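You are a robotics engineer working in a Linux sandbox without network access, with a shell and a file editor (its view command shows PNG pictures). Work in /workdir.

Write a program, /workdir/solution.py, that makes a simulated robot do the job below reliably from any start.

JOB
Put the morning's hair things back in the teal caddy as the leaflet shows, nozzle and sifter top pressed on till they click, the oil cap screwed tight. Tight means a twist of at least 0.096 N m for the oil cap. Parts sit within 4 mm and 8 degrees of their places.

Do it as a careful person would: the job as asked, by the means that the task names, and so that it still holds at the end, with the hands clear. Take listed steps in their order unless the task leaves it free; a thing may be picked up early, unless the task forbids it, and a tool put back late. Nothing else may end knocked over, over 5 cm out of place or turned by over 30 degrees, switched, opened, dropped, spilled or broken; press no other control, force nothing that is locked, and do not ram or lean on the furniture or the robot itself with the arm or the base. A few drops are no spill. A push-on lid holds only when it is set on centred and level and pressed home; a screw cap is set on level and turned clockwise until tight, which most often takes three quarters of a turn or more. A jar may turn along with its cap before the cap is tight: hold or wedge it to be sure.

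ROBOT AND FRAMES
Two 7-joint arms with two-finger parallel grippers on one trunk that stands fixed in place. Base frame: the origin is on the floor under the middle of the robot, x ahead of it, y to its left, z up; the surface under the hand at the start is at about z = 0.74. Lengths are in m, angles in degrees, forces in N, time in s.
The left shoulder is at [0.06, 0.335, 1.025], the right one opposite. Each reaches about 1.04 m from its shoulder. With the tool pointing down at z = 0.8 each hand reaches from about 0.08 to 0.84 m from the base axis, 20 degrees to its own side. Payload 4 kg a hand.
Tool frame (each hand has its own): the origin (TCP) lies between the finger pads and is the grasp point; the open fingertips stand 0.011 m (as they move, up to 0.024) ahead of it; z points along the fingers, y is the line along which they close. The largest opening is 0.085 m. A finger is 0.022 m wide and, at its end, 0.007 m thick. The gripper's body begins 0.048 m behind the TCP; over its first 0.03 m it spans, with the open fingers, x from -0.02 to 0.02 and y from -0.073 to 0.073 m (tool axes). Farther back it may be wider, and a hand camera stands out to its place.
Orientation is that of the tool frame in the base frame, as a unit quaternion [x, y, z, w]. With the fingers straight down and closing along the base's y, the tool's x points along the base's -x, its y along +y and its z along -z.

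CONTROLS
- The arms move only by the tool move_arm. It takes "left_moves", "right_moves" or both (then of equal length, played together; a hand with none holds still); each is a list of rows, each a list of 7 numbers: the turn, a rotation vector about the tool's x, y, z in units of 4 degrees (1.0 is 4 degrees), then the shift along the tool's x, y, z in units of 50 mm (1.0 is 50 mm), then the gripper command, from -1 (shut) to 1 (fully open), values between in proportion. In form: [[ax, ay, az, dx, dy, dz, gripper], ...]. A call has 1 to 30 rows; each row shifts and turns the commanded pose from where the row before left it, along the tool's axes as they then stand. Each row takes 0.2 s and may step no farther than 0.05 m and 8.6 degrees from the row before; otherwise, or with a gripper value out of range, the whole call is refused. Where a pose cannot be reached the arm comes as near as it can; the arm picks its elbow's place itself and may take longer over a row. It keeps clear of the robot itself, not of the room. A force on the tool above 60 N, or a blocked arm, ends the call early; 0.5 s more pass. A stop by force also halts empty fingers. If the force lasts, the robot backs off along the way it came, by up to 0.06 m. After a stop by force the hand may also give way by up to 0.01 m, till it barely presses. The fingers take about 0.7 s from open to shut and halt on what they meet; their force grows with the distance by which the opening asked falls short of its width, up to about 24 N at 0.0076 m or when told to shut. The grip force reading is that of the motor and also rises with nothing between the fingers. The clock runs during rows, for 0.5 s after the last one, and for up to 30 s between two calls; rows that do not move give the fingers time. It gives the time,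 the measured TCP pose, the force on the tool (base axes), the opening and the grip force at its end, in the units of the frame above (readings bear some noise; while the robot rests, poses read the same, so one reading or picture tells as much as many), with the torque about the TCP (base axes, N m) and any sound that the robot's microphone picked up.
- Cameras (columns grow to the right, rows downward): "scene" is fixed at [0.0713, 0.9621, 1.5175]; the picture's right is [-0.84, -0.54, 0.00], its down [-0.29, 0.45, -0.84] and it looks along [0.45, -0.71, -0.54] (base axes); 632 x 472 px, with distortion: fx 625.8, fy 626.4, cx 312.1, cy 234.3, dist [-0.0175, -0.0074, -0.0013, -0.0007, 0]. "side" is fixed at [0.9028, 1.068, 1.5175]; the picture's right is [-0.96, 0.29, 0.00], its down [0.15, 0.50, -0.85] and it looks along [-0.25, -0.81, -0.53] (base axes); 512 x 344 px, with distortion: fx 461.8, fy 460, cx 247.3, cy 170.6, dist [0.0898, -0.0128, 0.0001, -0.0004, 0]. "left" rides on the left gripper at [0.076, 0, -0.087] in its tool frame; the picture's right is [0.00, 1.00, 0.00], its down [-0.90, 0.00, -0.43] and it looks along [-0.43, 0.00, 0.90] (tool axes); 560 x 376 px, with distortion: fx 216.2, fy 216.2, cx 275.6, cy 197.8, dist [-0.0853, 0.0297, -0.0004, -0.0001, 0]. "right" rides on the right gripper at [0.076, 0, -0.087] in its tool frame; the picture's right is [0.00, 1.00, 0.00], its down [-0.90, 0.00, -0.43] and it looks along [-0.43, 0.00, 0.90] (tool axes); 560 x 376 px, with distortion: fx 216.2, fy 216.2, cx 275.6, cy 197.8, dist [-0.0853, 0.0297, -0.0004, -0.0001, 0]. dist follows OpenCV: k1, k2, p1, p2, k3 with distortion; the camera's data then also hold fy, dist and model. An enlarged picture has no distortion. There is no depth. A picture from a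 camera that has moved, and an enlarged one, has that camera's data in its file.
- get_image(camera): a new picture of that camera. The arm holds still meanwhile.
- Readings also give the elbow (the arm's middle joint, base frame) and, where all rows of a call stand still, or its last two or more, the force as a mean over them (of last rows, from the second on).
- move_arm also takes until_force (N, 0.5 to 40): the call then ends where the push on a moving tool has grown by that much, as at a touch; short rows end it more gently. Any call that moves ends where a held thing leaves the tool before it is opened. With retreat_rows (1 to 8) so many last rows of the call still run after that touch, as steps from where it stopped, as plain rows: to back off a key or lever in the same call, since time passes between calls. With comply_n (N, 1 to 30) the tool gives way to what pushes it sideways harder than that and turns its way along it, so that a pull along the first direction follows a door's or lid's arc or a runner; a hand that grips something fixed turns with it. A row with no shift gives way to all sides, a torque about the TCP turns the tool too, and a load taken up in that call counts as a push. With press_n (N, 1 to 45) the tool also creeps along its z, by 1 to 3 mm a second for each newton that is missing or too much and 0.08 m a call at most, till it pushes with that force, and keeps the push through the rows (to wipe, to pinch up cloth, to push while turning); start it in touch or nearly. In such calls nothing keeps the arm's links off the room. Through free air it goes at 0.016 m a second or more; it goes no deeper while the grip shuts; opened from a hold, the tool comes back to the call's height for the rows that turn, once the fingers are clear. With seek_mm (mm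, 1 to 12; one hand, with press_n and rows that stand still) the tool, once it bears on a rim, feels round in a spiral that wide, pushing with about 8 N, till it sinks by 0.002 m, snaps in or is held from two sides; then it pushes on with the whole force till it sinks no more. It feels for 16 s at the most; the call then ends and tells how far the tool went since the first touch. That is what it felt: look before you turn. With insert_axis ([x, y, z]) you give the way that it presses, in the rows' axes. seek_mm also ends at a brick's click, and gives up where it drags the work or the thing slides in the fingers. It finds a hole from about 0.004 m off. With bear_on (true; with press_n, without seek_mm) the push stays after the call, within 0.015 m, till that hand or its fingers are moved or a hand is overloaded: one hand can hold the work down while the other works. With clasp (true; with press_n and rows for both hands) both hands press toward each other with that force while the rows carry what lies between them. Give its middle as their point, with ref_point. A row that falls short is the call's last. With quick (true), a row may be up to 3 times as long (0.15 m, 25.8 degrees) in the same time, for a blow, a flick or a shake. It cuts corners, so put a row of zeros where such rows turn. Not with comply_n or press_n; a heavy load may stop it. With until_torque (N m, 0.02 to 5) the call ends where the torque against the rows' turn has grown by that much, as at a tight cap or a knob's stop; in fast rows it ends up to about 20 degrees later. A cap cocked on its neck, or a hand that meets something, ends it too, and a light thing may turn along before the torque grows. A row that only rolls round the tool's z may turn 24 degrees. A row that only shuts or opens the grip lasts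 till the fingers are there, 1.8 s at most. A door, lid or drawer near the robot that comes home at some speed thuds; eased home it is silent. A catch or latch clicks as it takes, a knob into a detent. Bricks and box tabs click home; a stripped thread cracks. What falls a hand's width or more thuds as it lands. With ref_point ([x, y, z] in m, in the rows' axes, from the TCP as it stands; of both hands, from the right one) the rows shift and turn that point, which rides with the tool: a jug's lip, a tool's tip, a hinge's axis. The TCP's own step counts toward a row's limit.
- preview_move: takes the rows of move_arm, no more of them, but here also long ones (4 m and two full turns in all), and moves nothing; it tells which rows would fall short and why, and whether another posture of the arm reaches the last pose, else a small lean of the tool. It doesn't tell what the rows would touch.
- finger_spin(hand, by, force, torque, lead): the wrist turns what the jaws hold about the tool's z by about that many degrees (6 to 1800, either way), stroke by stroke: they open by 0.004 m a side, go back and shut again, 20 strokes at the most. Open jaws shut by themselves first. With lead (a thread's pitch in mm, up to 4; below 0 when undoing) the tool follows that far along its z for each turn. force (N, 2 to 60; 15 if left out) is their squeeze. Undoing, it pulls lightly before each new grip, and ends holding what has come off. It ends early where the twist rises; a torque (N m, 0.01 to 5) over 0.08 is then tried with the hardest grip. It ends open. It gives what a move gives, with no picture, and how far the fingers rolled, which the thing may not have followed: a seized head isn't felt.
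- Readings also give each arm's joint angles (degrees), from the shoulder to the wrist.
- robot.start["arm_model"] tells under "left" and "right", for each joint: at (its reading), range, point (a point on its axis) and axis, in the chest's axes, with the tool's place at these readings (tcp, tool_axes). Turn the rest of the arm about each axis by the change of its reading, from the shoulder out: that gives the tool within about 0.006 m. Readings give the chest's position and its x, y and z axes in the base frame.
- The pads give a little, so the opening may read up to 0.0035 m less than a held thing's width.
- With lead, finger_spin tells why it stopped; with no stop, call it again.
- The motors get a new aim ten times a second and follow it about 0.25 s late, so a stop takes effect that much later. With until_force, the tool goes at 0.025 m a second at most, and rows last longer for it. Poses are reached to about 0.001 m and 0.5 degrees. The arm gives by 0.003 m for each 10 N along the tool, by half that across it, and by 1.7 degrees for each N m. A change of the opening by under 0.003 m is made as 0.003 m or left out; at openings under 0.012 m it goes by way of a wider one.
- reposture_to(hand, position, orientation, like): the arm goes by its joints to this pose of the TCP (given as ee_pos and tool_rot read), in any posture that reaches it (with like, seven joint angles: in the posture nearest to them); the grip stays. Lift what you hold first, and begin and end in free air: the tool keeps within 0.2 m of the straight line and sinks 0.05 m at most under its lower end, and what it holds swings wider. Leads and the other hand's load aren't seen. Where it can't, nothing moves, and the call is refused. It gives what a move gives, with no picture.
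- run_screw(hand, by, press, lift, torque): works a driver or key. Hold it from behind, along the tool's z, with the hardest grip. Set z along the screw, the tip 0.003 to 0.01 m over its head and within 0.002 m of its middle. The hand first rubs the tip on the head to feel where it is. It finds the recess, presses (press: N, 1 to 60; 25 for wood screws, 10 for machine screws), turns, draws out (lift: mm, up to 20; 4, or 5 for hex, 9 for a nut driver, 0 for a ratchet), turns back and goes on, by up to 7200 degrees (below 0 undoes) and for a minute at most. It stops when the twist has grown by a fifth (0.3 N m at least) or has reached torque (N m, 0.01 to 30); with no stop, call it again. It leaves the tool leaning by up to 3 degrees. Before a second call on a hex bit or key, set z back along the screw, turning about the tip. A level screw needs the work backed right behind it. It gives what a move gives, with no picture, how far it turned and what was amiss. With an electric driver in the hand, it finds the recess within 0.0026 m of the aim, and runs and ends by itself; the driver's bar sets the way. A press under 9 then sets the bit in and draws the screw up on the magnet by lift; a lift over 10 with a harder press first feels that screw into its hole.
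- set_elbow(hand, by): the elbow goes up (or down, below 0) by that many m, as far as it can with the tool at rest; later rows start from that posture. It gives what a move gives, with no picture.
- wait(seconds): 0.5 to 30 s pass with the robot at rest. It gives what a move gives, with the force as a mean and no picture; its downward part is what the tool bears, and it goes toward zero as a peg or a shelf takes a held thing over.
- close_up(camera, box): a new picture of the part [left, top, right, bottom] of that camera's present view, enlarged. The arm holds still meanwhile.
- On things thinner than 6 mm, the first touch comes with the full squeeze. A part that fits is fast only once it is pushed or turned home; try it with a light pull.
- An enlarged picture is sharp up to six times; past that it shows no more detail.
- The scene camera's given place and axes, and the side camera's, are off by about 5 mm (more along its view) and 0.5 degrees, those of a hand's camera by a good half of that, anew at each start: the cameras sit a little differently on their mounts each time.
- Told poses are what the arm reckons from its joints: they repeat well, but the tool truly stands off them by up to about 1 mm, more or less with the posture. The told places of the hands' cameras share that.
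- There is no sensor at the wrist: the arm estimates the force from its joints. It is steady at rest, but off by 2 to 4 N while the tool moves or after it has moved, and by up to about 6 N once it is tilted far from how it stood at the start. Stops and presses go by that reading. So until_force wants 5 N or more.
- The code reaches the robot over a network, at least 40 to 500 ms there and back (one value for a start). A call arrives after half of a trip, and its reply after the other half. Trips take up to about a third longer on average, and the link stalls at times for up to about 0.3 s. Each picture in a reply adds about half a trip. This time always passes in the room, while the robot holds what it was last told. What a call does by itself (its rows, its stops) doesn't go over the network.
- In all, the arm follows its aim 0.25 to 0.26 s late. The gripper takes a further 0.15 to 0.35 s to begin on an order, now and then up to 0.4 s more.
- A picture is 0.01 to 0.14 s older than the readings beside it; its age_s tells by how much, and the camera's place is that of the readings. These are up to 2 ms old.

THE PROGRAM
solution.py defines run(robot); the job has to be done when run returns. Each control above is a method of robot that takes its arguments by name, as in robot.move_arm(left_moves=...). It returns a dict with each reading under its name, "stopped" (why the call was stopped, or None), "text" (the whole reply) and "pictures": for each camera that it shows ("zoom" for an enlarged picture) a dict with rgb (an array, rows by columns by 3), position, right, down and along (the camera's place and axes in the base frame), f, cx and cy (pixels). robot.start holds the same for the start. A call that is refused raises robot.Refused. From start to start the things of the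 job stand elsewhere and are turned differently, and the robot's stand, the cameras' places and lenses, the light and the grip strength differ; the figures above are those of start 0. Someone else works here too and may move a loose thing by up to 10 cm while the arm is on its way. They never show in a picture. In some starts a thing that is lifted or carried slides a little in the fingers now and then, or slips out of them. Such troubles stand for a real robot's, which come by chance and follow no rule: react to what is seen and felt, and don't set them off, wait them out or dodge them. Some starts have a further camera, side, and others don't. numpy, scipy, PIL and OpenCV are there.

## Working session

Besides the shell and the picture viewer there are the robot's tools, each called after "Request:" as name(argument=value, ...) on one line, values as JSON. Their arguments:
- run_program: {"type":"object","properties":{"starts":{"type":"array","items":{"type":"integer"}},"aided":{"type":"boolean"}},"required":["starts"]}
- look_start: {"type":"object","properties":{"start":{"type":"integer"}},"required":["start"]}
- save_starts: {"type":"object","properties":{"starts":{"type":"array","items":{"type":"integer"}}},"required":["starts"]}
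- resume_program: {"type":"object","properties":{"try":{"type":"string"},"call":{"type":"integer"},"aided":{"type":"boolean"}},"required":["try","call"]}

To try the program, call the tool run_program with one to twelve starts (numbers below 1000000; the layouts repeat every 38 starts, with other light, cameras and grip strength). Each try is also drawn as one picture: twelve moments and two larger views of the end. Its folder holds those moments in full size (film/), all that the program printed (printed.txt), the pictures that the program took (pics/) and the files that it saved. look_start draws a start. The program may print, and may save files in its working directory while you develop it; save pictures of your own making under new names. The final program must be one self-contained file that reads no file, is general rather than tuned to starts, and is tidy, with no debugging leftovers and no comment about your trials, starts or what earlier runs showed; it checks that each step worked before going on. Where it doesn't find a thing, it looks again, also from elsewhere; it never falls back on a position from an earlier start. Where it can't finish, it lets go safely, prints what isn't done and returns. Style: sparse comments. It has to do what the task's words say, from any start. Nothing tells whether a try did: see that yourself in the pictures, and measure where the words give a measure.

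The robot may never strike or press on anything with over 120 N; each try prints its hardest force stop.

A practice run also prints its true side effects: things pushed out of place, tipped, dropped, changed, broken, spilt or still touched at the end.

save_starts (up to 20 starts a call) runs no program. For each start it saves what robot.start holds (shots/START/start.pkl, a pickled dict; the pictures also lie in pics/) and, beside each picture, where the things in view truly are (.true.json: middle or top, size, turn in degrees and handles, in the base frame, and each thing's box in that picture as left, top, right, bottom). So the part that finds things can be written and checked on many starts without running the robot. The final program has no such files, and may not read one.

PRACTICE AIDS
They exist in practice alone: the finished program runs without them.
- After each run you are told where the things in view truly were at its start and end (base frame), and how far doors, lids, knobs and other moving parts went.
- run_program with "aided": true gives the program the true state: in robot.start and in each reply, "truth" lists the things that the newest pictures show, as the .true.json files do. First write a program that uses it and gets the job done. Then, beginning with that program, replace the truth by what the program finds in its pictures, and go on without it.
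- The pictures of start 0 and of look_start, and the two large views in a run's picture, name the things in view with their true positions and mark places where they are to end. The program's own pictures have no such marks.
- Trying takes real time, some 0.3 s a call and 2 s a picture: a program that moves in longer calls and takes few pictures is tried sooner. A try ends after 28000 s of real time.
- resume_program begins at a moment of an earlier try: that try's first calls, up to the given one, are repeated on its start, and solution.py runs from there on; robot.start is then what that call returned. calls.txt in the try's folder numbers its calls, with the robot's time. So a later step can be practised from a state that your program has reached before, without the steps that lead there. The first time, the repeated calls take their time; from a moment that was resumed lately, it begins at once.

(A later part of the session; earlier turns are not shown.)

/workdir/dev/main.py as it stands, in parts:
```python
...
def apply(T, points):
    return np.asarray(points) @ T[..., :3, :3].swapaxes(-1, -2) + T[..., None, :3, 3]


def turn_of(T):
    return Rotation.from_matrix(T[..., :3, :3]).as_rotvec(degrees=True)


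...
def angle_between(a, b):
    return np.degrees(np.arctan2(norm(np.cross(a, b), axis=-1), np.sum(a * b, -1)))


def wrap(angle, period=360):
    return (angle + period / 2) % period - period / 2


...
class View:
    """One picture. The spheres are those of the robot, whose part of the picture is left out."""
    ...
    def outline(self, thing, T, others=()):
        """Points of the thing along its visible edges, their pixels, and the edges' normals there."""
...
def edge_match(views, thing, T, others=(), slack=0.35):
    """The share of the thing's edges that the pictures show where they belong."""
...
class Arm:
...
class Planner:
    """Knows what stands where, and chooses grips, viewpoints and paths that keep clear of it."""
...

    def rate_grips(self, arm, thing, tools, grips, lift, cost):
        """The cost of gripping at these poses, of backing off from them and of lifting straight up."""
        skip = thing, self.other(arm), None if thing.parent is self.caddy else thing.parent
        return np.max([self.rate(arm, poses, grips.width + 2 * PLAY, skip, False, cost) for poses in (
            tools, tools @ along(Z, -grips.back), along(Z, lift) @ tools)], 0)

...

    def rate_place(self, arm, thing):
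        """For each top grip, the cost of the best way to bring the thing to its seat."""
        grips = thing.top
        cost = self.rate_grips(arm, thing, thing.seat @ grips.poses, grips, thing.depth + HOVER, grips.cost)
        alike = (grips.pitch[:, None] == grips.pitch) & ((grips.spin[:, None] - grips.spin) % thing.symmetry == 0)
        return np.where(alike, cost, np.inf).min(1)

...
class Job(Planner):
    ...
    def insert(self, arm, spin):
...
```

```bash
cd /workdir && cat src/f_job.py
```

```text
# ---------------------------------------------------------------- the job

class Job(Planner):
    def __init__(self, robot):
        super().__init__([Arm(robot, 'left'), Arm(robot, 'right')])
        self.robot = robot
        self.first = {name: View(picture, Camera(), self.spheres()) for name, picture in robot.start['pictures'].items()}
        self.fixed = [name for name in self.first if name not in ('left', 'right')]
        for arm in self.arms:
            arm.lens = inv(arm.pose) @ self.first[arm.name].told
        self.views = list(self.first.values())
        self.active = None

    def spheres(self):
        centres, radii = zip(*(arm.spheres(load=False) for arm in self.arms))
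        return np.vstack(centres), np.hstack(radii)

    def around(self, thing):
        return [(other, other.pose) for other in (self.caddy, *self.items)
                if other is not thing and other.local is not None]

    # Moving about

    def travel(self, arm, goal, opening=None):
        """Go to a pose through free air, with the other arm out of the way unless it holds something."""
        if not self.other(arm).held:
            self.park(self.other(arm))
        self.drive(arm, goal, opening)

    def drive(self, arm, goal, opening=None):
        asked, arm.asked = arm.asked, arm.asked if opening is None else min(opening, 85)
        try:
            planned = self.route(arm, goal)[1:]
        except Trouble:
            arm.asked = asked
            raise
        least = 0
        while len(planned):
            tools, pivots, _ = arm.forward(planned)
            joints = arm.follow(tools)
            links = self.room(arm, *arm.spheres(joints))[0][:, -14:].min(1)
            drift = norm(arm.forward(joints)[1][:, 3] - pivots[:, 3], axis=1)
            fine = (drift < 70) | ((drift < 125) & (links > 25) & np.isfinite(arm.strain(joints)))
            count = len(tools) if fine.all() else max(fine.argmin(), least)
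            if count:
                arm.move(tools[:count])
                if arm.stopped:
                    raise Trouble(f'the {arm.name} arm was stopped on its way')
            planned, least = planned[count:], 5
            if len(planned):
                arm.raise_elbow()
        arm.go(goal, 2.5)
        if abs(arm.opening - arm.asked) > 3 and not arm.held:
            arm.grip(arm.asked)

    def park(self, arm):
        spot = np.array([310, 340 * arm.side, 1070])
        if norm(arm.pose[:3, 3] - spot) > 20:
            joints = arm.natural(pose((0, 180, 0), spot))
            joints[6] = np.clip(arm.joints[6], -120, 120)
            self.drive(arm, arm.forward(joints)[0])

    # Looking

    def look(self, name, points=None):
        """A picture from a camera, enlarged to the given points if there are any."""
        first, arm = self.first[name], next((arm for arm in self.arms if arm.name == name), None)
        if points is None:
            picture = self.robot.get_image(camera=name)['pictures'][name]
        else:
            lens = copy(first)
            lens.told = arm.pose @ arm.lens if arm else first.told
            pixels = np.clip(lens.project(points), 0, lens.size)
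            half = lens.size * np.clip(np.max(np.ptp(pixels, axis=0) / lens.size) * 0.55, 0.11, 0.5)
            centre = np.clip((pixels.min(0) + pixels.max(0)) / 2, half, lens.size - half)
            box = [int(value) for value in (*centre - half, *centre + half)]
            picture = self.robot.close_up(camera=name, box=box)['pictures']['zoom']
        if arm:
            arm.pose = from_axes([picture[key] for key in ('right', 'down', 'along')], picture['position']) @ inv(arm.lens)
        return View(picture, first.camera, self.spheres())

    def look_at(self, name, thing, margin=12):
        points = apply(thing.pose, thing.skin if thing in self.items else thing.points)
        return self.look(name, np.vstack([points + way * margin for way in (*np.eye(3), *-np.eye(3))]))

    def look_from(self, point, distance, liking=lambda rays, joints: 0, arms=None):
        """Bring a hand's camera to bear on a point; returns that hand."""
        options = [(*self.choose_view(arm, point, distance, liking), arm) for arm in arms or self.arms]
        cost, tool, arm = min(options, key=lambda option: option[0] - option[2].side * point[Y] / 100)
        if np.isinf(cost):
            raise Trouble('no camera can be brought to bear')
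        self.travel(arm, tool, 85)
        return arm

    def sweep(self, point):
        """Enlarged pictures of the table around a point."""
        arm = self.look_from(point, 380)
        return [self.look(arm.name), self.look(arm.name, point + 170 * np.vstack([np.eye(3)[:2], -np.eye(3)[:2]]))]

    def search(self, thing, views, near=None):
        """Find a thing in these pictures, or else in new ones from all over the table."""
        spots = [np.array([x, y, TABLE]) for x in (450, 720) for y in (-400, -130, 130, 400)]
        near = self.caddy.centre if near is None and thing is not self.caddy else near
        if near is not None:
            spots = [np.r_[near[:2], TABLE]] + sorted(spots, key=lambda point: norm(point - near))
        for point in spots + [None]:
            score, T = spot(views, thing, self.possible(thing))
            if score > (0.3 if point is not None else 0.2):
                thing.base, thing.local = None, T
                return views
            if point is not None:
                views = views + self.sweep(point)
        raise Trouble(f'the {thing.name} was not found')

    def possible(self, thing):
        def allowed(T):
            centre = (T @ thing.middle)[:3, 3]
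            taken = any(norm(centre - other.centre) < 18 for other, _ in self.around(thing))
            return on_table(T) and not taken and (centre[X] < self.back + 100 or len(self.fences) > 3)
        return allowed

    def calibrate(self):
        """Find the caddy, and by looking at it from several sides, how each camera sits on its mount."""
        caddy = self.caddy
        self.views = self.search(caddy, self.views)
        close = []
        for arm in sorted(self.arms, key=lambda arm: arm.side * caddy.pose[Y, 3]):
            for k, roll in enumerate(np.sign(arm.joints[6]) * np.array([125, 45, -45, -125])):
                self.look_from(caddy.centre, 330, lambda rays, joints: ((joints[:, 6] - roll) / 25) ** 2 + sum(
                    3 * np.exp(-angle_between(rays, caddy.centre - view.eye) / 20)
                    for view in close if view.camera is self.first[arm.name].camera), [arm])
                self.views.append(self.look(arm.name))
                close.append(self.look_at(arm.name, caddy, 8))
        for arm in self.arms:
            self.park(arm)
        close += [self.look_at(name, caddy, 25) for name in self.fixed]
        start = climb(self.views, caddy, caddy.pose)[1]
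        trials = [[fit([view], caddy, start @ about(Z, flip), (5, 5, 2, 0.4, 0.4, 2)) for view in close] for flip in (0, 180)]
        matches = np.array([[edge_match([view], caddy, T) for view, T in zip(close, poses)] for poses in trials])
        flip = matches.sum(1).argmax()
        corners = np.transpose(grid((-120, 0, 120), (-70, 70), (14, 50)))
        seen = [(view, view.project(apply(T, corners))) for view, T, match in zip(close, trials[flip], matches[flip])
                if match > 0.75 * np.median(matches[flip])]

        def misses(x):
            caddy.pose = start @ about(Z, 180 * flip) @ pose((0, 0, x[2]), (x[0], x[1], 0))
            for first, error in zip(self.first.values(), x[3:].reshape(-1, 6)):
                first.camera.mount = pose(0.35 * error[:3], 3.5 * error[3:])
            return np.r_[x[3:], np.ravel([(view.project(apply(caddy.pose, corners)) - pixels)
                                          / view.scale(caddy.centre) for view, pixels in seen])]

        misses(least_squares(misses, np.zeros(3 + 6 * len(self.first)), loss='soft_l1').x)

    def survey(self):
        for y in (-230, 280):
            self.views += self.sweep(np.array([620, y, TABLE]))
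        for thing in self.board, *self.items:
            self.views = self.search(thing, self.views)
        points = np.vstack([apply(thing.pose, thing.points) for thing in (self.caddy, self.board, *self.items)])
        self.fence_in(points[:, X].max() + 10, points[:, Y].min(), points[:, Y].max() + 35)

    def notice(self, views):
        """Catch up with loose things that are no longer where they were."""
        for thing in self.caddy, *self.items:
            if thing.base is None and thing.local is not None and sum(
                    evidence(view, thing, thing.pose)[1] for view in views) > 0.4:
                old, allowed = support(views, thing, thing.pose), self.possible(thing)
                if old < 0.25:
                    score, T = spot(views, thing, lambda T: allowed(T) and norm(T[:3, 3] - thing.pose[:3, 3]) < 140)
                    if score > max(0.33, old + 0.2):
                        thing.pose = T

    def measure(self, thing, views):
        """Fit the thing to close pictures, trying each way round that looks much the same from afar."""
        T, others = thing.pose, self.around(thing)
        if thing.grips_at(T) is thing.side:
            spread, turns = (3, 3, 3, 3, 3, 3), [np.eye(4)]
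            if thing.step == 360:
                turns += [about(axis, 180) for axis in (X, Y, Z)]
        else:
            spread, turns = (3, 3, 3, 0.2, 0.2, 12 if thing.step else 0.01), [np.eye(4)]
        starts = [climb(views, thing, T @ thing.middle @ turn @ inv(thing.middle)) for turn in turns]
        starts = sorted(starts, key=lambda pair: -pair[0])[:2]
        poses = [fit(views, thing, T, spread, others=others) for _, T in starts]
        scores = [min(edge_match([view], thing, T, others) for view in views) for T in poses]
        T = poses[np.argmax(scores)]
        if max(scores) < 0.4 or support(views, thing, T) < 0.2:
            thing.lost = True
            raise Trouble(f'the {thing.name} is not where it was thought to be')
        thing.pose = T
        if thing.step == 90:
            self.read_label(thing, views)

    def read_label(self, bottle, views):
        """Turn the bottle's frame so that its labels are on its front and back."""
        x, z = grid(np.arange(-10, 11, 4), np.arange(25, 65, 4))
        votes = 0
        for view, quarter in product(views, range(4)):
            T = bottle.pose @ about(Z, 90 * quarter)
            points = apply(T, np.c_[x, np.full(len(x), -20), z])
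            pixels = view.project(points[view.visible(points, [(bottle, T), *self.around(bottle)])])
            facing = max(0, -T[:3, Y] @ (view.eye - points[0]) / norm(view.eye - points[0]) - 0.1)
            votes += (-1) ** quarter * facing * np.sum(0.5 - view.at(view.mask(bottle.colour, False), pixels))
        bottle.pose = bottle.pose @ about(Z, 90 * (votes < 0))

    def read_print(self, shaker, views):
        """Turn the shaker's frame so that its flower is at the front, or else its least seen side."""
        angles = np.arange(0, 360, 3)
        spin, z = grid(angles, np.arange(46, 68, 1.5))
        outward = np.c_[np.sin(np.radians(spin)), -np.cos(np.radians(spin)), np.zeros(len(z))]
        points = apply(shaker.pose, 21 * outward + np.outer(z, (0, 0, 1)))
        ink, weight = np.zeros((2, len(z)))
        for view in views:
            facing = np.cos(np.radians(angle_between(outward @ shaker.pose[:3, :3].T, view.eye - points)))
            seen = (facing > 0.2) & view.visible(points, self.around(shaker))
            red, green, _ = (view.at(view.rgb, view.project(points)) / view.camera.white + 10).T
            share = seen * (facing - 0.2) * min(view.scale(shaker.centre), 2)
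            ink, weight = ink + share * np.clip((red / green - 1.08) / 0.15, 0, 1), weight + share
        ink, weight = (values.reshape(len(angles), -1).mean(1) for values in (ink / (weight + 0.01), weight))
        peak = angles[gaussian_filter1d(ink, 5, mode='wrap').argmax()]
        offsets = wrap(angles - peak)
        near = np.abs(offsets) < 42
        found = ink[near].mean() > 0.12
        shaker.facing_known = found and weight[near].min() > 0.1
        turn = (peak + np.average(offsets[near], weights=ink[near]) if found
                else angles[gaussian_filter1d(weight, 10, mode='wrap').argmin()])
        shaker.pose = shaker.pose @ about(Z, turn)

    def measure_held(self, arm, views, looseness=1.0):
        thing = arm.held
        spread = np.array([3, 0.4, 4, 0.5, 4, 0.7]) * [looseness, 1, looseness, 1, looseness, 1]
        T = fit(views, thing, thing.pose, spread, arm.pose, self.around(thing))
        if edge_match(views, thing, T, self.around(thing)) > 0.4:
            thing.pose = T
            return True
        return False

    def measure_seat(self, thing, view):
        """Fit the caddy, and the thing's parent in it, to a close picture."""
        caddy, parent = self.caddy, thing.parent
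        caddy.pose = fit([view], caddy, caddy.pose, (2, 2, 0.6, 0.05, 0.05, 0.3), thing.seat, self.around(caddy))
        if edge_match([view], caddy, caddy.pose, self.around(caddy)) < 0.3:
            caddy.lost = True
            raise Trouble('the caddy is not where it was')
        if parent is not caddy:
            parent.pose = fit([view], parent, parent.pose, (0.5, 0.5, 0.2, 0.6, 0.6, 1), parent.pose, self.around(parent))

    # Handling

    def inspect(self, thing):
        """Look closely from above and from the hand's place before the grip; returns the hand and its grip."""
        if not thing.facing_known:
            self.find_print(thing)
        views = []
        for _ in range(4):
            cost, arm, grips, grip = self.choose_pick(thing, thing.pose)
            if np.isinf(cost):
                raise Trouble(f'neither hand can get at the {thing.name}')
            hover, opening = thing.pose @ grip @ along(Z, -grips.back), grips.width + 2 * PLAY
            if not views:
                shifts = np.array([(-65, 0, -30), (-45, 55, -30), (-45, -55, -30), (0, 75, -20), (0, -75, -20),
                                   (-65, 0, -70), (0, 75, -70), (0, -75, -70), (60, 0, -20), (0, 0, -60), (0, 0, 0)])
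                tools = hover @ pose(at=shifts)
                self.travel(arm, tools[self.rate(arm, tools, 85, [self.other(arm)], cost=np.arange(11)).argmin()], 85)
                before = thing.pose
                self.notice([self.look(arm.name), self.look('scene')])
                if apart(before, thing.pose)[0] < 25:
                    views = [self.look_at(arm.name, thing, 20)]
                    thing.pose = climb(views, thing, thing.pose)[1]
                continue
            self.travel(arm, hover, max(opening, 70))
            views = views[:1] + [self.look_at(arm.name, thing)]
            before = thing.pose
            self.measure(thing, views)
            # The same grip serves if the thing's frame has only been turned by the measurement.
            tools = thing.pose @ grips.poses
            distance, angle = apart(before @ grip, tools)
            k = np.argmin(distance + angle)
            if grips is thing.grips_at(thing.pose) and distance[k] + angle[k] < 30:
                cost = self.rate_pick(arm, thing, thing.pose)
                if np.isfinite(cost[k]):
                    return arm, grips, grips.poses[k]
        raise Trouble(f'no good grip on the {thing.name} was found')

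    def find_print(self, shaker):
        views = list(self.views)
        self.read_print(shaker, views)
        for attempt in range(4):
            front = -shaker.pose[:3, Y]
            arm = self.look_from(shaker.centre, 210, lambda rays, joints: 25 * np.maximum(rays @ front + 0.6, 0))
            self.notice([self.look(arm.name), self.look('scene')])
            views = views[-attempt:] * bool(attempt) + [self.look_at(arm.name, shaker, 20)]
            self.measure(shaker, views[-2:])
            self.read_print(shaker, views)
            if shaker.facing_known:
                return

    def close_on(self, arm, thing, grips, grip):
        tool = thing.pose @ grip
        arm.asked = grips.width + 2 * PLAY
        arm.move([tool @ along(Z, -grips.back + 8)])
        arm.go(tool @ along(Z, -grips.back + 12), 0.8)
        if arm.feel(tool) > 3:
            raise Trouble(f'the fingers met something on their way to the {thing.name}')
        arm.grip(0)
        if abs(arm.opening - grips.width) > 4:
            thing.lost = not thing.base
            raise Trouble(f'the fingers did not close on the {thing.name}')
        arm.grips, arm.width = grips, arm.opening

    def take(self, arm, thing):
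        """From now on the thing rides between the pads, which have centred it."""
        thing.ride_on(arm)
        arm.held, thing.placed = thing, False
        thing.local = along(Y, -apply(thing.local, [(0, 0, np.clip(inv(thing.local)[Z, 3], 0, thing.height))])[0, Y]) @ thing.local

    def pick(self, thing):
        arm, grips, grip = self.inspect(thing)
        lift = self.lift(thing, thing.pose)
        self.close_on(arm, thing, grips, grip)
        self.take(arm, thing)
        arm.rest_pose = thing.pose
        arm.move([along(Z, 4) @ arm.aim, along(Z, lift) @ arm.aim], 15)

    def release(self, arm):
        width, back = arm.grips.width, arm.grips.back
        arm.let_go()
        arm.grip(width + 2 * PLAY)
        arm.move([arm.aim @ along(Z, -8), arm.aim @ along(Z, -back)], 25)

    def set_down(self, arm):
        thing = arm.held
        self.measure_held(arm, [self.look_at(arm.name, thing)])
        # Of the ways in which it can rest, take the one that keeps the tool most nearly upright.
        rests = np.array([rests[0] for rests in thing.rests])
        if not thing.step or arm.grips is thing.side:
            rests = (rests[:, None] @ about(Z, np.arange(0, 360, 90 if thing.step == 90 else 360 if thing.step else 5))).reshape(-1, 4, 4)
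        rest = rests[(rests @ inv(thing.local))[:, Z, Z].argmin()]
        T = self.choose_stand(arm, thing, rest)
        self.travel(arm, along(Z, 25) @ T @ inv(thing.local))
        self.measure_held(arm, [self.look_at(arm.name, thing)])
        arm.feel(along(Z, -3) @ T @ inv(thing.local), 6)
        self.release(arm)
        thing.pose = T

    def hand_over(self, giver, tool, grip):
        thing, taker = giver.held, self.other(giver)
        self.travel(giver, tool)
        side = self.look_at(giver.name, thing)
        self.measure_held(giver, [side])
        self.travel(taker, thing.pose @ grip @ along(Z, -thing.top.back), max(thing.top.width + 2 * PLAY, 50))
        thing.pose = fit([side, self.look_at(taker.name, thing)], thing, thing.pose, (1.5, 1.5, 1.5, 0.7, 0.7, 0.7))
        self.close_on(taker, thing, thing.top, grip)
        giver.held = None
        self.take(taker, thing)
        giver.grip(giver.grips.width + 40)
        giver.move([giver.aim @ along(Z, -70)], 25)
        taker.rest()
        taker.check_hold()
        views = [self.look_at(arm.name, thing) for arm in (giver, taker)]
        thing.pose = fit(views, thing, thing.pose, (2, 0.7, 2, 1, 2, 1), taker.pose)
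        self.park(giver)

    def insert(self, arm, spin):
        thing = arm.held

        def tool(height):
            return along(Z, height) @ about_seat() @ inv(thing.local)

        def about_seat():
            seat = thing.seat
            return pose((0, 0, np.degrees(np.arctan2(seat[Y, X], seat[X, X])) + spin), seat[:3, 3])

        self.travel(arm, tool(thing.depth + HOVER))
        for height, looseness in (HOVER, 1), (8, 0.3):
            arm.go(tool(thing.depth + height))
            mouth = thing.seat @ along(Z, min(thing.depth, 12) if thing.parent is not self.caddy else thing.depth)
            points = apply(mouth, np.transpose(grid((-45, 45), (-45, 45), (0,))))
            view = self.look(arm.name, np.vstack([points, apply(thing.pose, thing.skin[thing.skin[:, Z] < 90])]))
            self.measure_seat(thing, view)
            if not self.measure_held(arm, [view], looseness):
                raise Trouble(f'the {thing.name} does not sit in the fingers as it did')
        arm.go(tool(thing.depth + 4), 0.5)
        arm.feel(tool(-2), 7, 6)
        short = thing.pose[Z, 3] - thing.seat[Z, 3]
        if thing.clicks or short > 4:
            arm.press(28 if thing.clicks else 10, 3)
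            short = thing.pose[Z, 3] - thing.seat[Z, 3]
            if not thing.clicks and 4 < short < thing.depth - 3:
                arm.feel(along(Z, -short - 2) @ arm.aim, 10, 6)
                short = thing.pose[Z, 3] - thing.seat[Z, 3]
        if short > 4 and 'snap' not in arm.heard:
            arm.move([along(Z, thing.depth + HOVER - short) @ arm.aim], 15)
            raise Trouble(f'the {thing.name} did not go in')
        clicked = 'snap' in arm.heard or 'click' in arm.heard
        self.release(arm)
        thing.pose = about_seat()
        thing.ride_on(thing.parent)
        self.check_seated(arm, thing)
        thing.placed = clicked or not thing.clicks

    def check_seated(self, arm, thing):
        view, others = self.look_at(arm.name, thing, 20), self.around(thing)
        T = fit([view], thing, thing.pose, (0.7, 0.7, 2, 0.7, 0.7, 1.5), thing.pose, others)
        if edge_match([view], thing, T, others) < 0.35 or apart(T, thing.pose)[0] > 4:
            thing.ride_on(None)
            thing.lost = True
            raise Trouble(f'the {thing.name} does not sit in its place')

    def screw(self, cap):
        """Turn the cap clockwise, stroke by stroke, until it resists."""
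        arm, arc = self.choose_arc(cap)
        opening, turned = cap.top.width + 2 * PLAY, 0
        self.travel(arm, cap.seat @ arc[0] @ along(Z, -cap.top.back), 60)
        self.measure_seat(cap, self.look_at(arm.name, cap, 45))
        level = pose(at=cap.seat[:3, 3]) @ about(Z, np.degrees(np.arctan2(cap.seat[Y, X], cap.seat[X, X])))
        spins = -15 * np.arange(len(arc))
        arm.asked = opening
        arm.feel(level @ arc[0])
        while turned < 1300:
            sunk = min(turned, 720) * THREAD / 360
            arm.go(along(Z, -sunk) @ level @ arc[0], 1.2)
            arm.grip(0)
            if abs(arm.opening - cap.top.width) > 4:
                raise Trouble('the fingers did not close on the oil cap')
            arm.grip(arm.opening - 7.6 * min(1, 20 / arm.squeeze))
            start = arm.pose
            arm.move(along(Z, -sunk - 0.5 + spins * THREAD / 360) @ level @ arc, until_torque=0.2)
            stopped, gone = arm.stopped, -wrap(turn_of(arm.pose @ inv(start))[Z] + 120) + 120
            turned += gone
            arm.rest()
            twist = arm.torque[Z]
            arm.grip(opening)
            print('stroke', round(turned), stopped, twist, arm.torque[Z], arm.force)
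            if stopped and turned > 200 and abs(twist - arm.torque[Z]) > 0.16:
                break
            arm.move(along(Z, -min(turned, 720) * THREAD / 360) @ level @ arc[spins >= -gone][::-1])
        else:
            raise Trouble('the oil cap did not get tight')
        arm.move([arm.aim @ along(Z, -cap.top.back)], 25)
        cap.local = along(Z, -5) @ cap.local
        self.check_seated(arm, cap)

    def advance(self, thing):
        """Do the next thing that brings an item nearer to its place."""
        arm = next((arm for arm in self.arms if arm.held), None)
        if arm is None:
            for lost in self.caddy, thing:
                if lost.lost:
                    near, lost.lost = lost.centre, False
                    self.views = self.search(lost, self.sweep(np.r_[near[:2], TABLE]) + [self.look('scene')], near)
            self.pick(thing)
        elif arm.grips is thing.top:
            spin = self.choose_seat(arm, thing) if thing.facing_known else None
            self.set_down(arm) if spin is None else self.insert(arm, spin)
        else:
            handover = self.choose_handover(arm, thing)
            self.hand_over(arm, *handover) if handover else self.set_down(arm)

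    def recover(self):
        for arm in self.arms:
            if not arm.held and arm.pose[Z, 3] < 1000:
                arm.grip(max(arm.opening + 14, 40))
                arm.move([arm.aim @ along(Z, -50)], 20)

    def put(self, thing):
        troubles = 0
        for _ in range(20):
            try:
                self.advance(thing)
                if thing.placed:
                    if thing.screws:
                        self.screw(thing)
                    return
            except Trouble as trouble:
                print(f'Trying again: {trouble}.')
                troubles += 1
                if troubles > 3:
                    raise
                self.recover()
        raise Trouble(f'the {thing.name} could not be put back')

    def do(self):
        self.calibrate()
        self.survey()
        for thing in self.items:
            self.put(thing)
        for arm in self.arms:
            self.park(arm)


def run(robot):
    Job(robot).do()
```

```bash
cd /workdir && cat build.sh dev/t_spot.py tools_t.py tools_m.py; ls dev runs start0/pics; cat shots/0/pics/000_scene.true.json | head -80
```

```text
cat /workdir/src/[a-z]_*.py > /workdir/dev/main.py
import sys,time; sys.path[:0]=['/workdir/dev','/workdir']
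from main import *
from tools_t import *
N={'caddy':'hair care caddy','wooden rest':'wooden rest','oil bottle':'coconut oil bottle','nozzle':'dripper nozzle','oil cap':'oil cap','powder shaker':'powder shaker','sifter top':'sifter top','hair band jar':'hair band jar','hairbrush':'small hairbrush','comb':'wide-tooth comb'}
class R: pass
def views_of(s):
    r=R(); r.start=start(s); arms=[Arm(r,h) for h in('left','right')]
    sp=[a.spheres() for a in arms]; sp=(np.vstack([x[0] for x in sp]),np.hstack([x[1] for x in sp]))
    return {k:View(p,Camera(),sp) for k,p in r.start['pictures'].items()}
if __name__=='__main__':
  for s in map(int,sys.argv[1:]):
    V=views_of(s); t=truth(s); caddy,rest,items=catalogue(); t0=time.time(); o=[]
    for th in [caddy,rest]+items:
        sc,T=spot(list(V.values()),th); tr=t.get(N[th.name])
        if T is None or tr is None: o.append('  %-12s'%('--' if T is None else '?%.2f'%sc)); continue
        c=apply(T,[(th.points.min(0)+th.points.max(0))/2])[0]; e=norm(c[:2]-np.array(tr['centre'][:2])*1000)
        ye=wrap(np.degrees(np.arctan2(T[1,0],T[0,0]))-tr['yaw'],th.step) if th.step else 0
        bad=e>14 or abs(ye)>14 or abs(angle_between(T[:3,2],np.array([0,0,1.]))-tr['tilt'])>20
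        o.append('%s%.2f %3.0f %3.0f '%('*' if bad else ' ',sc,e,ye))
    print('%2d'%s,''.join(o),'%.1fs'%(time.time()-t0),flush=True)
import json,glob,pickle,numpy as np
def truth(s):
    d={}
    for f in glob.glob(f'/workdir/shots/{s}/pics/*.true.json'):
        for t in json.load(open(f))['things']: d[t['name']]=t
    return d
def start(s): return pickle.load(open(f'/workdir/shots/{s}/start.pkl','rb'))
import sys, cv2, numpy as np
def montage(imgs, cols, out, scale=1.0, labels=None):
    ims=[cv2.imread(i) if isinstance(i,str) else i for i in imgs]
    h=max(i.shape[0] for i in ims); w=max(i.shape[1] for i in ims)
    rows=(len(ims)+cols-1)//cols
    M=np.zeros((rows*h,cols*w,3),np.uint8)
    for k,i in enumerate(ims):
        i=i.copy()
        if labels: cv2.putText(i,str(labels[k]),(5,22),0,0.7,(0,0,255),2)
        M[k//cols*h:k//cols*h+i.shape[0],k%cols*w:k%cols*w+i.shape[1]]=i
    if scale!=1: M=cv2.resize(M,None,fx=scale,fy=scale,interpolation=cv2.INTER_AREA)
    cv2.imwrite(out,M)
if __name__=='__main__':
    import os
    montage(sys.argv[4:],int(sys.argv[2]),sys.argv[1],float(sys.argv[3]),[os.path.basename(a)[:-4] for a in sys.argv[4:]])
dev:
__pycache__
ex.py
fit_caddy.py
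fit_parts.py
geo.py
kin.py
main.py
t_spot.py

runs:
003_start0
004_start0
005_start0
006_start0
007_start2
008_start31
009_start31
010_start31
011_start31

start0/pics:
000_left.json
000_left.png
000_right.json
000_right.png
000_scene.json
000_scene.png
000_side.json
000_side.png
{"time_s": 0.0, "things": [{"name": "hair care caddy", "centre": [0.627, 0.087, 0.774], "size": [0.24, 0.14, 0.069], "yaw": 102.0, "tilt": 0, "foot_top_z": [0.74, 0.809], "box": [259, 234, 362, 325]}, {"name": "coconut oil bottle", "centre": [0.769, 0.115, 0.794], "size": [0.04, 0.04, 0.108], "yaw": 74.0, "tilt": 0, "foot_top_z": [0.74, 0.848], "box": [235, 222, 263, 275]}, {"name": "powder shaker", "centre": [0.601, -0.155, 0.798], "size": [0.042, 0.042, 0.117], "yaw": 78.0, "tilt": 0, "foot_top_z": [0.74, 0.857], "box": [369, 186, 390, 238]}, {"name": "hair band jar", "centre": [0.74, -0.357, 0.769], "size": [0.054, 0.054, 0.058], "yaw": 13.0, "tilt": 0, "foot_top_z": [0.74, 0.798], "box": [364, 160, 378, 187]}, {"name": "small hairbrush", "centre": [0.7, -0.231, 0.752], "size": [0.046, 0.025, 0.17], "yaw": -85.0, "tilt": 90, "foot_top_z": [0.74, 0.765], "box": [337, 191, 390, 216]}, {"name": "wide-tooth comb", "centre": [0.691, 0.378, 0.759], "size": [0.04, 0.006, 0.175], "yaw": -81.0, "tilt": 90, "foot_top_z": [0.756, 0.762], "box": [148, 325, 237, 368]}, {"name": "dripper nozzle", "centre": [0.623, 0.27, 0.754], "size": [0.02, 0.02, 0.029], "yaw": 124.0, "tilt": 0, "foot_top_z": [0.74, 0.769], "box": [256, 320, 268, 335]}, {"name": "oil cap", "centre": [0.427, 0.232, 0.762], "size": [0.03, 0.03, 0.044], "yaw": 159.0, "tilt": 0, "foot_top_z": [0.74, 0.784], "box": [356, 337, 375, 368]}, {"name": "sifter top", "centre": [0.522, -0.184, 0.75], "size": [0.042, 0.042, 0.02], "yaw": 13.0, "tilt":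 0, "foot_top_z": [0.74, 0.76], "box": [406, 226, 425, 243]}, {"name": "wooden rest", "centre": [0.694, 0.355, 0.748], "size": [0.1, 0.18, 0.016], "yaw": -81.0, "tilt": 0, "foot_top_z": [0.74, 0.756], "box": [144, 314, 259, 378]}, {"name": "medium heated roller", "centre": [0.638, 0.51, 0.771], "size": [0.031, 0.031, 0.062], "yaw": 90.0, "tilt": 0, "foot_top_z": [0.74, 0.802], "box": [149, 380, 175, 422]}]}
```

View /workdir/start0/pics/000_scene.png

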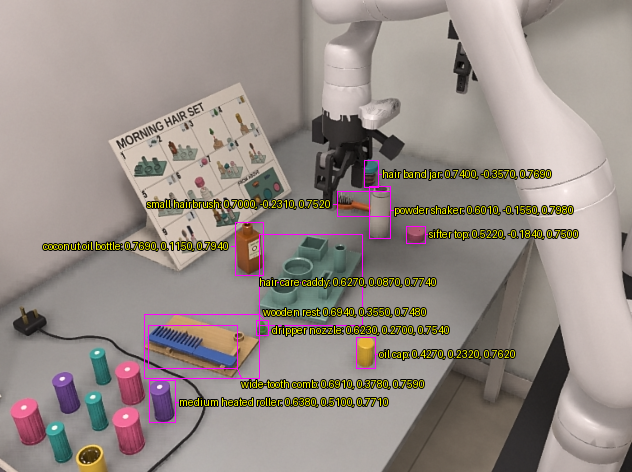

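```bash
cd /workdir && sh build.sh && cat > dev/dbg.py <<'EOF'
"""Debug wrapper: logs calls, saves overlays and job snapshots, compares with truth when aided."""
import sys, os, time, pickle, functools, traceback
sys.path[:0] = ['/workdir/dev', '/workdir']
import numpy as np, cv2
import main as M
from main import *
N={'caddy':'hair care caddy','wooden rest':'wooden rest','oil bottle':'coconut oil bottle','nozzle':'dripper nozzle','oil cap':'oil cap','powder shaker':'powder shaker','sifter top':'sifter top','hair band jar':'hair band jar','hairbrush':'small hairbrush','comb':'wide-tooth comb'}
np.set_printoptions(precision=1, suppress=True, linewidth=200)
S = dict(depth=0, t=0, call=0, truth={}, ov=0, job=None, log=None, snap=0)
def log(*a):
    if S['log']:
        print('%6.1f c%-3d' % (S['t'], S['call']), '  ' * S['depth'], *a, file=S['log'], flush=True)
def note_truth(r):
    t = r.get('truth')
    if isinstance(t, dict): t = t.get('things', t)
    for x in t or []:
        if isinstance(x, dict): S['truth'][x['name']] = dict(x, at=S['t'])
class Proxy:
    def __init__(s, robot):
        s._r = robot; s.start = robot.start; s.Refused = robot.Refused; note_truth(robot.start)
    def __getattr__(s, name):
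        if name.startswith('_'): raise AttributeError(name)
        f = getattr(s._r, name)
        def call(**k):
            S['call'] += 1
            d = ' '.join(f'{a}={len(v) if a.endswith("moves") else np.round(v,2).tolist() if not isinstance(v,str) else v}' for a, v in k.items())
            try: r = f(**k)
            except Exception as e:
                log('!!', name, d, 'REFUSED', e); raise
            S['t'] = r.get('time_s', S['t']); note_truth(r)
            h = 'left' if 'left_moves' in k or k.get('hand') == 'left' else 'right' if 'right_moves' in k or k.get('hand') == 'right' else None
            x = ''
            if h: x = f"-> {1000*np.array(r[h+'_ee_pos'])} o={1000*r[h+'_opening']:.1f} F={np.array(r[h+'_force'])} Tz={r[h+'_wrist_torque'][2]:.2f} q={np.round(r[h+'_joint angles']).astype(int)}"
            extra = [l for l in r.get('text', '').split('\n') if l.strip() and not l.startswith(('time_s', 'left_', 'right_', 'chest', 'truth'))]
            log('>', name, d, x, ('STOP ' + str(r['stopped'])) if r.get('stopped') else '', '|'.join(extra)[:300] if name not in ('get_image', 'close_up') else '')
            return r
        return call
def err(th):
    tr = S['truth'].get(N[th.name])
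    if tr is None or th.local is None: return ''
    T = th.pose; c = apply(T, [(th.points.min(0) + th.points.max(0)) / 2])[0]
    ye = wrap(np.degrees(np.arctan2(T[1, 0], T[0, 0])) - tr['yaw'], 360 if th.name in('caddy','powder shaker') else 180 if th.step == 90 else th.step) if th.step or th.name == 'powder shaker' else 0
    return f"[{th.name} at {c} err {c - 1000*np.array(tr['centre'])} yaw_err {ye:.1f} tilt {angle_between(T[:3,2],np.array([0,0,1.])):.1f}/{tr['tilt']} age {S['t']-tr['at']:.0f}]"
def draw(view, thing, T, im, colour, others=(), k=1):
    try: _, px, _ = view.outline(thing, T, others)
    except Exception: return
    for u, v in px[::2]: cv2.circle(im, (int((u + .5) * k * 8 - 4), int((v + .5) * k * 8 - 4)), 7, colour, -1, cv2.LINE_AA, 3)
def overlay(tag, views, items):
    ims = []
    for v in views[:4]:
        im = np.ascontiguousarray(v.rgb[..., ::-1]).copy()
        for th, T, col, others in items: draw(v, th, T, im, col, others)
        ims.append(cv2.resize(im, (int(im.shape[1] * 376 / im.shape[0]), 376)))
    S['ov'] += 1; name = 'ov/%03d_%s.jpg' % (S['ov'], tag.replace(' ', '_'))
    cv2.imwrite(name, np.hstack(ims)); return name
def _vstate(s):
    d = dict(s.__dict__); d.pop('smooth'); d['masks'] = {}; d['rgb'] = cv2.imencode('.png', s.rgb)[1]; d['clear'] = np.packbits(s.clear); return d
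def _vset(s, d):
    s.__dict__.update(d); s.rgb = cv2.imdecode(d['rgb'], 1); s.clear = np.unpackbits(d['clear'])[:s.rgb.shape[0]*s.rgb.shape[1]].reshape(s.rgb.shape[:2]) > 0
    s.smooth = cv2.GaussianBlur(np.log(s.rgb.astype(np.float32) + 25), (0, 0), 0.8)
View.__getstate__, View.__setstate__ = _vstate, _vset
View.__copy__ = lambda s: (lambda n: (n.__dict__.update(s.__dict__), n)[1])(object.__new__(View))
Arm.__getstate__ = lambda s: {k: v for k, v in s.__dict__.items() if k != 'robot'}
def snap(tag, job, args, keep=False):
    S['snap'] += 1; name = 'snap/%03d_%s.pkl' % (S['snap'], tag)
    state = {k: v for k, v in job.__dict__.items() if k != 'robot' and (keep or k not in ('views',))}
    try: pickle.dump((state, args, S['truth']), open(name, 'wb'))
    except Exception as e: return 'nosnap'
    return name
def load(name):
    state, args, truth = pickle.load(open(name, 'rb')); job = object.__new__(Job); job.__dict__.update(state); S['truth'] = truth; S['job'] = job
    return job, args
def short(a):
    if isinstance(a, (Thing, Arm)): return a.name
    if isinstance(a, np.ndarray): return str(a[:3, 3] if a.shape == (4, 4) else a if a.size < 8 else a.shape)
    if isinstance(a, (tuple, list)): return '(' + ','.join(map(short, a[:5])) + ')'
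    if isinstance(a, (float, np.floating)): return '%.2f' % a
    return str(a) if isinstance(a, (int, str, bool, type(None), np.integer, np.bool_)) else type(a).__name__
def traced(cls, name, snapped):
    f = getattr(cls, name)
    @functools.wraps(f)
    def g(self, *a, **k):
        if name.startswith('choose') and S.get('inplan'): return f(self, *a, **k)
        s = snap(name, self, a, name in ('survey', 'search', 'find_print')) if snapped else ''
        log(name, *map(short, a), s); S['depth'] += 1; t0 = time.process_time()
        if name.startswith('choose'): S['inplan'] = True
        try: r = f(self, *a, **k)
        except Exception as e:
            log('raised', type(e).__name__, e); raise
        finally:
            S['depth'] -= 1
            if name.startswith('choose'): S['inplan'] = False
        things = [x for x in a if isinstance(x, Thing)] + [x.held for x in a if isinstance(x, Arm) and x.held]
        if name in ('calibrate', 'measure_seat'): things = [self.caddy] + [t.parent for t in things if t.parent is not self.caddy]
        if name == 'survey':
            for th in (self.caddy, self.board, *self.items): log('  ', err(th))
            for i in range(0, len(self.views), 4):
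                overlay('survey', self.views[i:i+4], [(th, th.pose, (0, 0, 255), ()) for th in (self.caddy, self.board, *self.items)])
        if name == 'calibrate':
            for n, v in self.first.items(): log('  mount', n, turn_of(v.camera.mount).round(2).tolist(), v.camera.mount[:3, 3])
        if r is not None or things: log('=', name, short(r), 'cpu %.1f' % (time.process_time() - t0), *([] if name.startswith('choose') else map(err, things)))
        return r
    setattr(cls, name, g)
def install():
    if S.get('done'): return
    S['done'] = True
    quiet = {'spheres','around','look','look_at','possible','other','ground','room','rate','rate_grips','rate_pick','rate_place','lift','sampled','fence_in','park','travel','route','choose_view'}
    for cls in (Planner, Job):
        for name, f in list(vars(cls).items()):
            if callable(f) and not isinstance(f, staticmethod) and not name.startswith('_') and name not in quiet:
                traced(cls, name, name.startswith(('measure', 'read_', 'choose', 'check', 'notice', 'survey')))
    route = Planner.route
    def r2(self, *a):
        try: return route(self, *a)
        except Trouble:
            log('route failed', snap('route', self, a)); raise
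    Planner.route = r2
    fit0 = M.fit
    def fit2(views, thing, T, spread, axes=None, others=()):
        R = fit0(views, thing, T, spread, axes, others)
        n = overlay(thing.name, views, [(thing, T, (255, 128, 0), others), (thing, R, (0, 0, 255), others)])
        D = inv(T @ thing.middle) @ R @ thing.middle
        log('fit', thing.name, 'moved', D[:3, 3], turn_of(D), 'match', [round(float(edge_match([v], thing, R, others)), 2) for v in views], n)
        return R
    M.fit = fit2
def run(robot):
    for d in ('ov', 'snap'): os.makedirs(d, exist_ok=True)
    S.update(depth=0, t=0, call=0, truth={}, ov=0, snap=0, log=open('log.txt', 'w'))
    install(); t0 = time.time()
    try: M.run(Proxy(robot))
    except Exception:
        log(traceback.format_exc()); print(traceback.format_exc()[-1500:])
    print('sim %.0f s, real %.0f s, calls %d' % (S['t'], time.time() - t0, S['call']))
EOF
cat > solution.py <<'EOF'
import sys
sys.path.insert(0, '/workdir/dev')
from dbg import run
EOF
cp solution.py dev/solution_dbg.py
export OMP_NUM_THREADS=1; (python dev/t_spot.py $(seq 0 18) > tmp/a.txt & python dev/t_spot.py $(seq 19 37) > tmp/b.txt; wait); cat tmp/a.txt tmp/b.txt
```

```text
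Traceback (most recent call last):
  File "/workdir/dev/t_spot.py", line 14, in <module>
    sc,T=spot(list(V.values()),th); tr=t.get(N[th.name])
         ~~~~^^^^^^^^^^^^^^^^^^^^^
  File "/workdir/dev/main.py", line 512, in spot
    ranked = sorted(((support(views, thing, T), T) for T in guesses(views, thing) if allowed(T)), key=odds, reverse=True)
  File "/workdir/dev/main.py", line 512, in <genexpr>
    ranked = sorted(((support(views, thing, T), T) for T in guesses(views, thing) if allowed(T)), key=odds, reverse=True)
                                                            ~~~~~~~^^^^^^^^^^^^^^
  File "/workdir/dev/main.py", line 478, in guesses
    score, k = max((evidence(view, thing, T)[0], k) for k, T in enumerate(poses))
               ~~~^^^^^^^^^^^^^^^^^^^^^^^^^^^^^^^^^^^^^^^^^^^^^^^^^^^^^^^^^^^^^^^
  File "/workdir/dev/main.py", line 478, in <genexpr>
    score, k = max((evidence(view, thing, T)[0], k) for k, T in enumerate(poses))
                    ~~~~~~~~^^^^^^^^^^^^^^^^
  File "/workdir/dev/main.py", line 418, in evidence
    cv2.fillConvexPoly(drawn, cv2.convexHull(np.int32(8 * (hulls[k] - corner))), 1 + (k >= thing.plain), shift=3)
    ~~~~~~~~~~~~~~~~~~^^^^^^^^^^^^^^^^^^^^^^^^^^^^^^^^^^^^^^^^^^^^^^^^^^^^^^^^^^^^^^^^^^^^^^^^^^^^^^^^^^^^^^^^^^^
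cv2.error: OpenCV(4.12.0) :-1: error: (-5:Bad argument) in function 'fillConvexPoly'
> Overload resolution failed:
>  - Scalar value for argument 'color' is not numeric
>  - Scalar value for argument 'color' is not numeric

Traceback (most recent call last):
  File "/workdir/dev/t_spot.py", line 14, in <module>
    sc,T=spot(list(V.values()),th); tr=t.get(N[th.name])
         ~~~~^^^^^^^^^^^^^^^^^^^^^
  File "/workdir/dev/main.py", line 512, in spot
    ranked = sorted(((support(views, thing, T), T) for T in guesses(views, thing) if allowed(T)), key=odds, reverse=True)
  File "/workdir/dev/main.py", line 512, in <genexpr>
    ranked = sorted(((support(views, thing, T), T) for T in guesses(views, thing) if allowed(T)), key=odds, reverse=True)
                                                            ~~~~~~~^^^^^^^^^^^^^^
  File "/workdir/dev/main.py", line 478, in guesses
    score, k = max((evidence(view, thing, T)[0], k) for k, T in enumerate(poses))
               ~~~^^^^^^^^^^^^^^^^^^^^^^^^^^^^^^^^^^^^^^^^^^^^^^^^^^^^^^^^^^^^^^^
  File "/workdir/dev/main.py", line 478, in <genexpr>
    score, k = max((evidence(view, thing, T)[0], k) for k, T in enumerate(poses))
                    ~~~~~~~~^^^^^^^^^^^^^^^^
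  File "/workdir/dev/main.py", line 418, in evidence
    cv2.fillConvexPoly(drawn, cv2.convexHull(np.int32(8 * (hulls[k] - corner))), 1 + (k >= thing.plain), shift=3)
    ~~~~~~~~~~~~~~~~~~^^^^^^^^^^^^^^^^^^^^^^^^^^^^^^^^^^^^^^^^^^^^^^^^^^^^^^^^^^^^^^^^^^^^^^^^^^^^^^^^^^^^^^^^^^^
cv2.error: OpenCV(4.12.0) :-1: error: (-5:Bad argument) in function 'fillConvexPoly'
> Overload resolution failed:
>  - Scalar value for argument 'color' is not numeric
>  - Scalar value for argument 'color' is not numeric
```

```bash
cd /workdir && sed -i 's/1 + (k >= thing.plain), shift=3/1 + int(k >= thing.plain), shift=3/' src/b_vision.py && sh build.sh && export OMP_NUM_THREADS=1; (python dev/t_spot.py $(seq 0 18) > tmp/a.txt & python dev/t_spot.py $(seq 19 37) > tmp/b.txt; wait); cat tmp/a.txt tmp/b.txt
```

```text
 0  0.80   1  -0  0.61   1  -0  0.59   2   7  0.62   1   0  0.52   1   0  0.67   2   0  0.72   0   0  0.64   3   0  0.48   1  -2 *0.23  26  -3  3.6s
 1  0.62   2  -0  0.68   0   1 *0.42   7  22  0.45   2   0  0.63   2   0  0.56   2   0 *0.64   8   0  0.46  12   0  0.60   1   1  0.33   7   1  3.9s
 2  0.75   4  -1  0.65   4   1  0.49   3  -5 *0.37   3   0  0.51   4   0  0.54   8   0  0.64   3   0  0.65   6   0  0.69   6  -2 *0.41  18 173  4.7s
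 3  0.73   2  -0  0.55   8   0 *0.44  17   7  0.29   1   0  0.44   3   0 *0.43 196   0  0.52   4   0  0.68   1   0  0.58   3   1 *0.49  41  -1  3.4s
 4  0.71   5   2  0.71   3  -0  0.53   6   6  0.48   5   0  0.65   6   0 *0.37 181   0  0.48   3   0  0.66   2   0  0.59   4  -2  0.46  13  -3  3.4s
 5  0.71   5  -0   ?0.61        0.54   5   2  0.45   7   0  0.55   4   0  0.56   3   0  0.68   5   0  0.64   6   0  0.52   7  -0 *0.45  25  -3  3.3s
 6  0.53   1  -1  0.63   9   1  0.62  13  -6  0.43  10   0  0.52   3   0  0.58   4   0  0.64   1   0  0.65   3   0  0.67   2  -0  0.48  10  -0  3.8s
 7  0.71   5  -0  0.72   4   1  0.56   4   1  0.58   4   0  0.70   2   0  0.45   9   0  0.60   4   0  0.79   5   0  0.74   1  -0  0.43   9  -1  4.6s
 8  0.67   3   0  0.64   6  -0  0.59   5  -4  0.47   5   0  0.61   1   0  0.61   5   0  0.60   0   0  0.66   5   0  0.40   6   2 *0.32  12 174  3.2s
 9  0.81   1   1  0.59   3  -1  0.57   2   4  0.50   2   0  0.65   1   0  0.61   2   0  0.75   1   0  0.72   2   0  0.67   1  -1 *0.37   8 179  3.5s
10  0.66   5  -0  0.58  12  -1  0.51   2  -1  0.37   4   0  0.51   3   0  0.53   3   0  0.54   4   0 *0.44  16   0  0.47   4  -0 *0.19  26  -1  2.5s
11  0.67   2  -1   ?0.61       *0.48   8  18  0.52   4   0  0.59   5   0  0.60   4   0  0.63   1   0  0.63   5   0  0.56   2   1 *0.42  14  -4  3.4s
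12  0.78   6  -1  0.63   5  -0 *0.48   9 -15  0.50   4   0  0.59   6   0  0.59  13   0  0.70   4   0  0.71   2   0  0.65   4  -1  0.55  11  -2  3.7s
13  0.75   6  -0  0.63   6  -1  0.60   4   7  0.29  13   0  0.66   4   0  0.68  10   0  0.70   3   0  0.70   1   0  0.67   1  -2 *0.40  22  -2  3.5s
14  0.64   7  -0  0.58   6   0  0.50  11 -10  0.42   3   0  0.56   5   0  0.46   4   0  0.66   6   0  0.67   3   0  0.54   3  -0  0.32  12  -1  2.8s
15  0.77   2   1  0.73   4  -1  0.58   7   8  0.53   3   0  0.65   2   0  0.56   2   0  0.69   2   0  0.68   3   0  0.63   0  -1  0.44   9  -1  3.4s
16  0.74   4  -0  0.65   4   1  0.58   3   1  0.58   1   0  0.74   2   0  0.69   7   0  0.76   2   0  0.76   7   0  0.74   8  -1  0.52   5  -1  4.1s
17  0.71   3   0  0.60   4  -1  0.56   4   9  0.50   2   0  0.61   3   0  0.67   4   0  0.71   1   0  0.67   1   0  0.72   1  -0 *0.29  25  -1  4.2s
18  0.70   3  -0   ?0.56        0.51   2   6  0.46   2   0 *0.43  19   0  0.44   2   0 *0.47  29   0  0.59   3   0  0.61   5  -1 *0.21  23   0  4.5s
19  0.73   5   1  0.72   7   1  0.53   5  -9  0.52   7   0  0.48   5   0  0.52   4   0  0.66   6   0  0.63   5   0  0.53   4  -0  0.41  13  -0  3.5s
20  0.71   2   0  0.70   2  -0  0.65   4  -5  0.51   2   0  0.64   3   0  0.61   6   0  0.65   4   0  0.52   4   0  0.72   6  -0  0.46   8  -5  2.9s
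21  0.64   3   0  0.62   3   0  0.36   6 -12  0.41   7   0  0.45   8   0  0.62   2   0  0.48   5   0  0.50  13   0  0.46   4  -0  0.34   4  -1  2.7s
22  0.70   6   0  0.58  11  -0  0.41   1 -11  0.44   1   0  0.60   2   0  0.51   5   0  0.67  10   0  0.73   2   0  0.50   3   1 *0.27  54 178  2.7s
23  0.77   2  -0  0.57   9   0  0.58   4   9  0.53   5   0  0.60   7   0  0.55   9   0  0.68   6   0  0.70   9   0  0.62   5  -2  0.39  10  -1  2.5s
24  0.74   2   1  0.68   3   1  0.52   3   5  0.61   2   0  0.67   1   0  0.58   4   0  0.74   1   0  0.72   2   0  0.58   6   1  0.60   8  -2  4.0s
25  0.72   2  -0   ?0.59       *0.58   6  15  0.43   4   0  0.61   6   0 *0.56  18   0  0.61   3   0 *0.57  15   0  0.48   8   0 *0.46  18  -0  3.2s
26  0.69   3   1  0.55   0  -1  0.55  12   4  0.40   2   0  0.50   2   0  0.59   3   0  0.65   3   0  0.63   3   0  0.57  12  -1 *0.42  25 179  3.5s
27  0.64   5   1  0.60   7  -0  0.35  12   1  0.33   3   0  0.51   2   0  0.57   4   0  0.57   3   0  0.66   3   0  0.72   4  -1  0.43  14  -3  4.3s
28  0.73   4  -1  0.68   5  -1  0.55   5   0  0.55   3   0  0.65   2   0 *0.35 205   0  0.80   1   0  0.72   3   0  0.73   1  -1  0.48  10  -2  4.5s
29  0.67  10   1  0.63   6  -1  0.65   6  -2  0.62   6   0  0.64  12   0  0.69   9   0  0.61   0   0  0.67  10   0  0.47   4  -1 *0.35   8 179  3.5s
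30  0.66   4   1  0.65   7  -0 *0.56   2 -24  0.28  10   0  0.67   2   0 *0.30 693   0  0.72   0   0  0.72   1   0  0.60   2  -1  0.33  14  -2  2.8s
31  0.72   3   1  0.60   8   1  0.51   6   0  0.43   5   0  0.58   2   0 *0.32 259   0  0.62   3   0  0.56   5   0  0.52   6  -0 *0.35  16  -1  4.7s
32  0.73   5   0  0.61   5  -0  0.49   7   4  0.41   6   0  0.64   5   0  0.63  11   0  0.59  11   0  0.67   4   0  0.64   1   0 *0.18  49 160  3.9s
33  0.70   2  -0  0.64   6   1  0.64   3  -3  0.48   1   0  0.56   4   0  0.60   1   0  0.68   1   0  0.66   5   0  0.75   2   0 *0.32  19   1  3.2s
34  0.70   3   1  0.65   1   0 *0.61   2 -16  0.39   2   0  0.64   1   0  0.70   3   0  0.70   3   0  0.65   1   0  0.51   3  -1  0.52   5  -1  3.0s
35  0.55   3   1 *0.60  15  -1  0.52  11  -4  0.31   5   0 *0.53  16   0  0.63   1   0 *0.71   7   0  0.63   4   0  0.60   2   0 *0.28  24  -2  2.9s
36  0.60   3   0  0.57  13  -0  0.41   3   1  0.30   6   0  0.53   7   0 *0.38  34   0  0.56   8   0 *0.46  42   0  0.36   9  -0 *0.56  28   0  3.8s
37  0.81   4  -0  0.76   4   1  0.55   6   2  0.58   4   0  0.58   6   0  0.66   8   0  0.71   7   0  0.74   4   0  0.44   8  -0  0.41  10   0  4.3s
```

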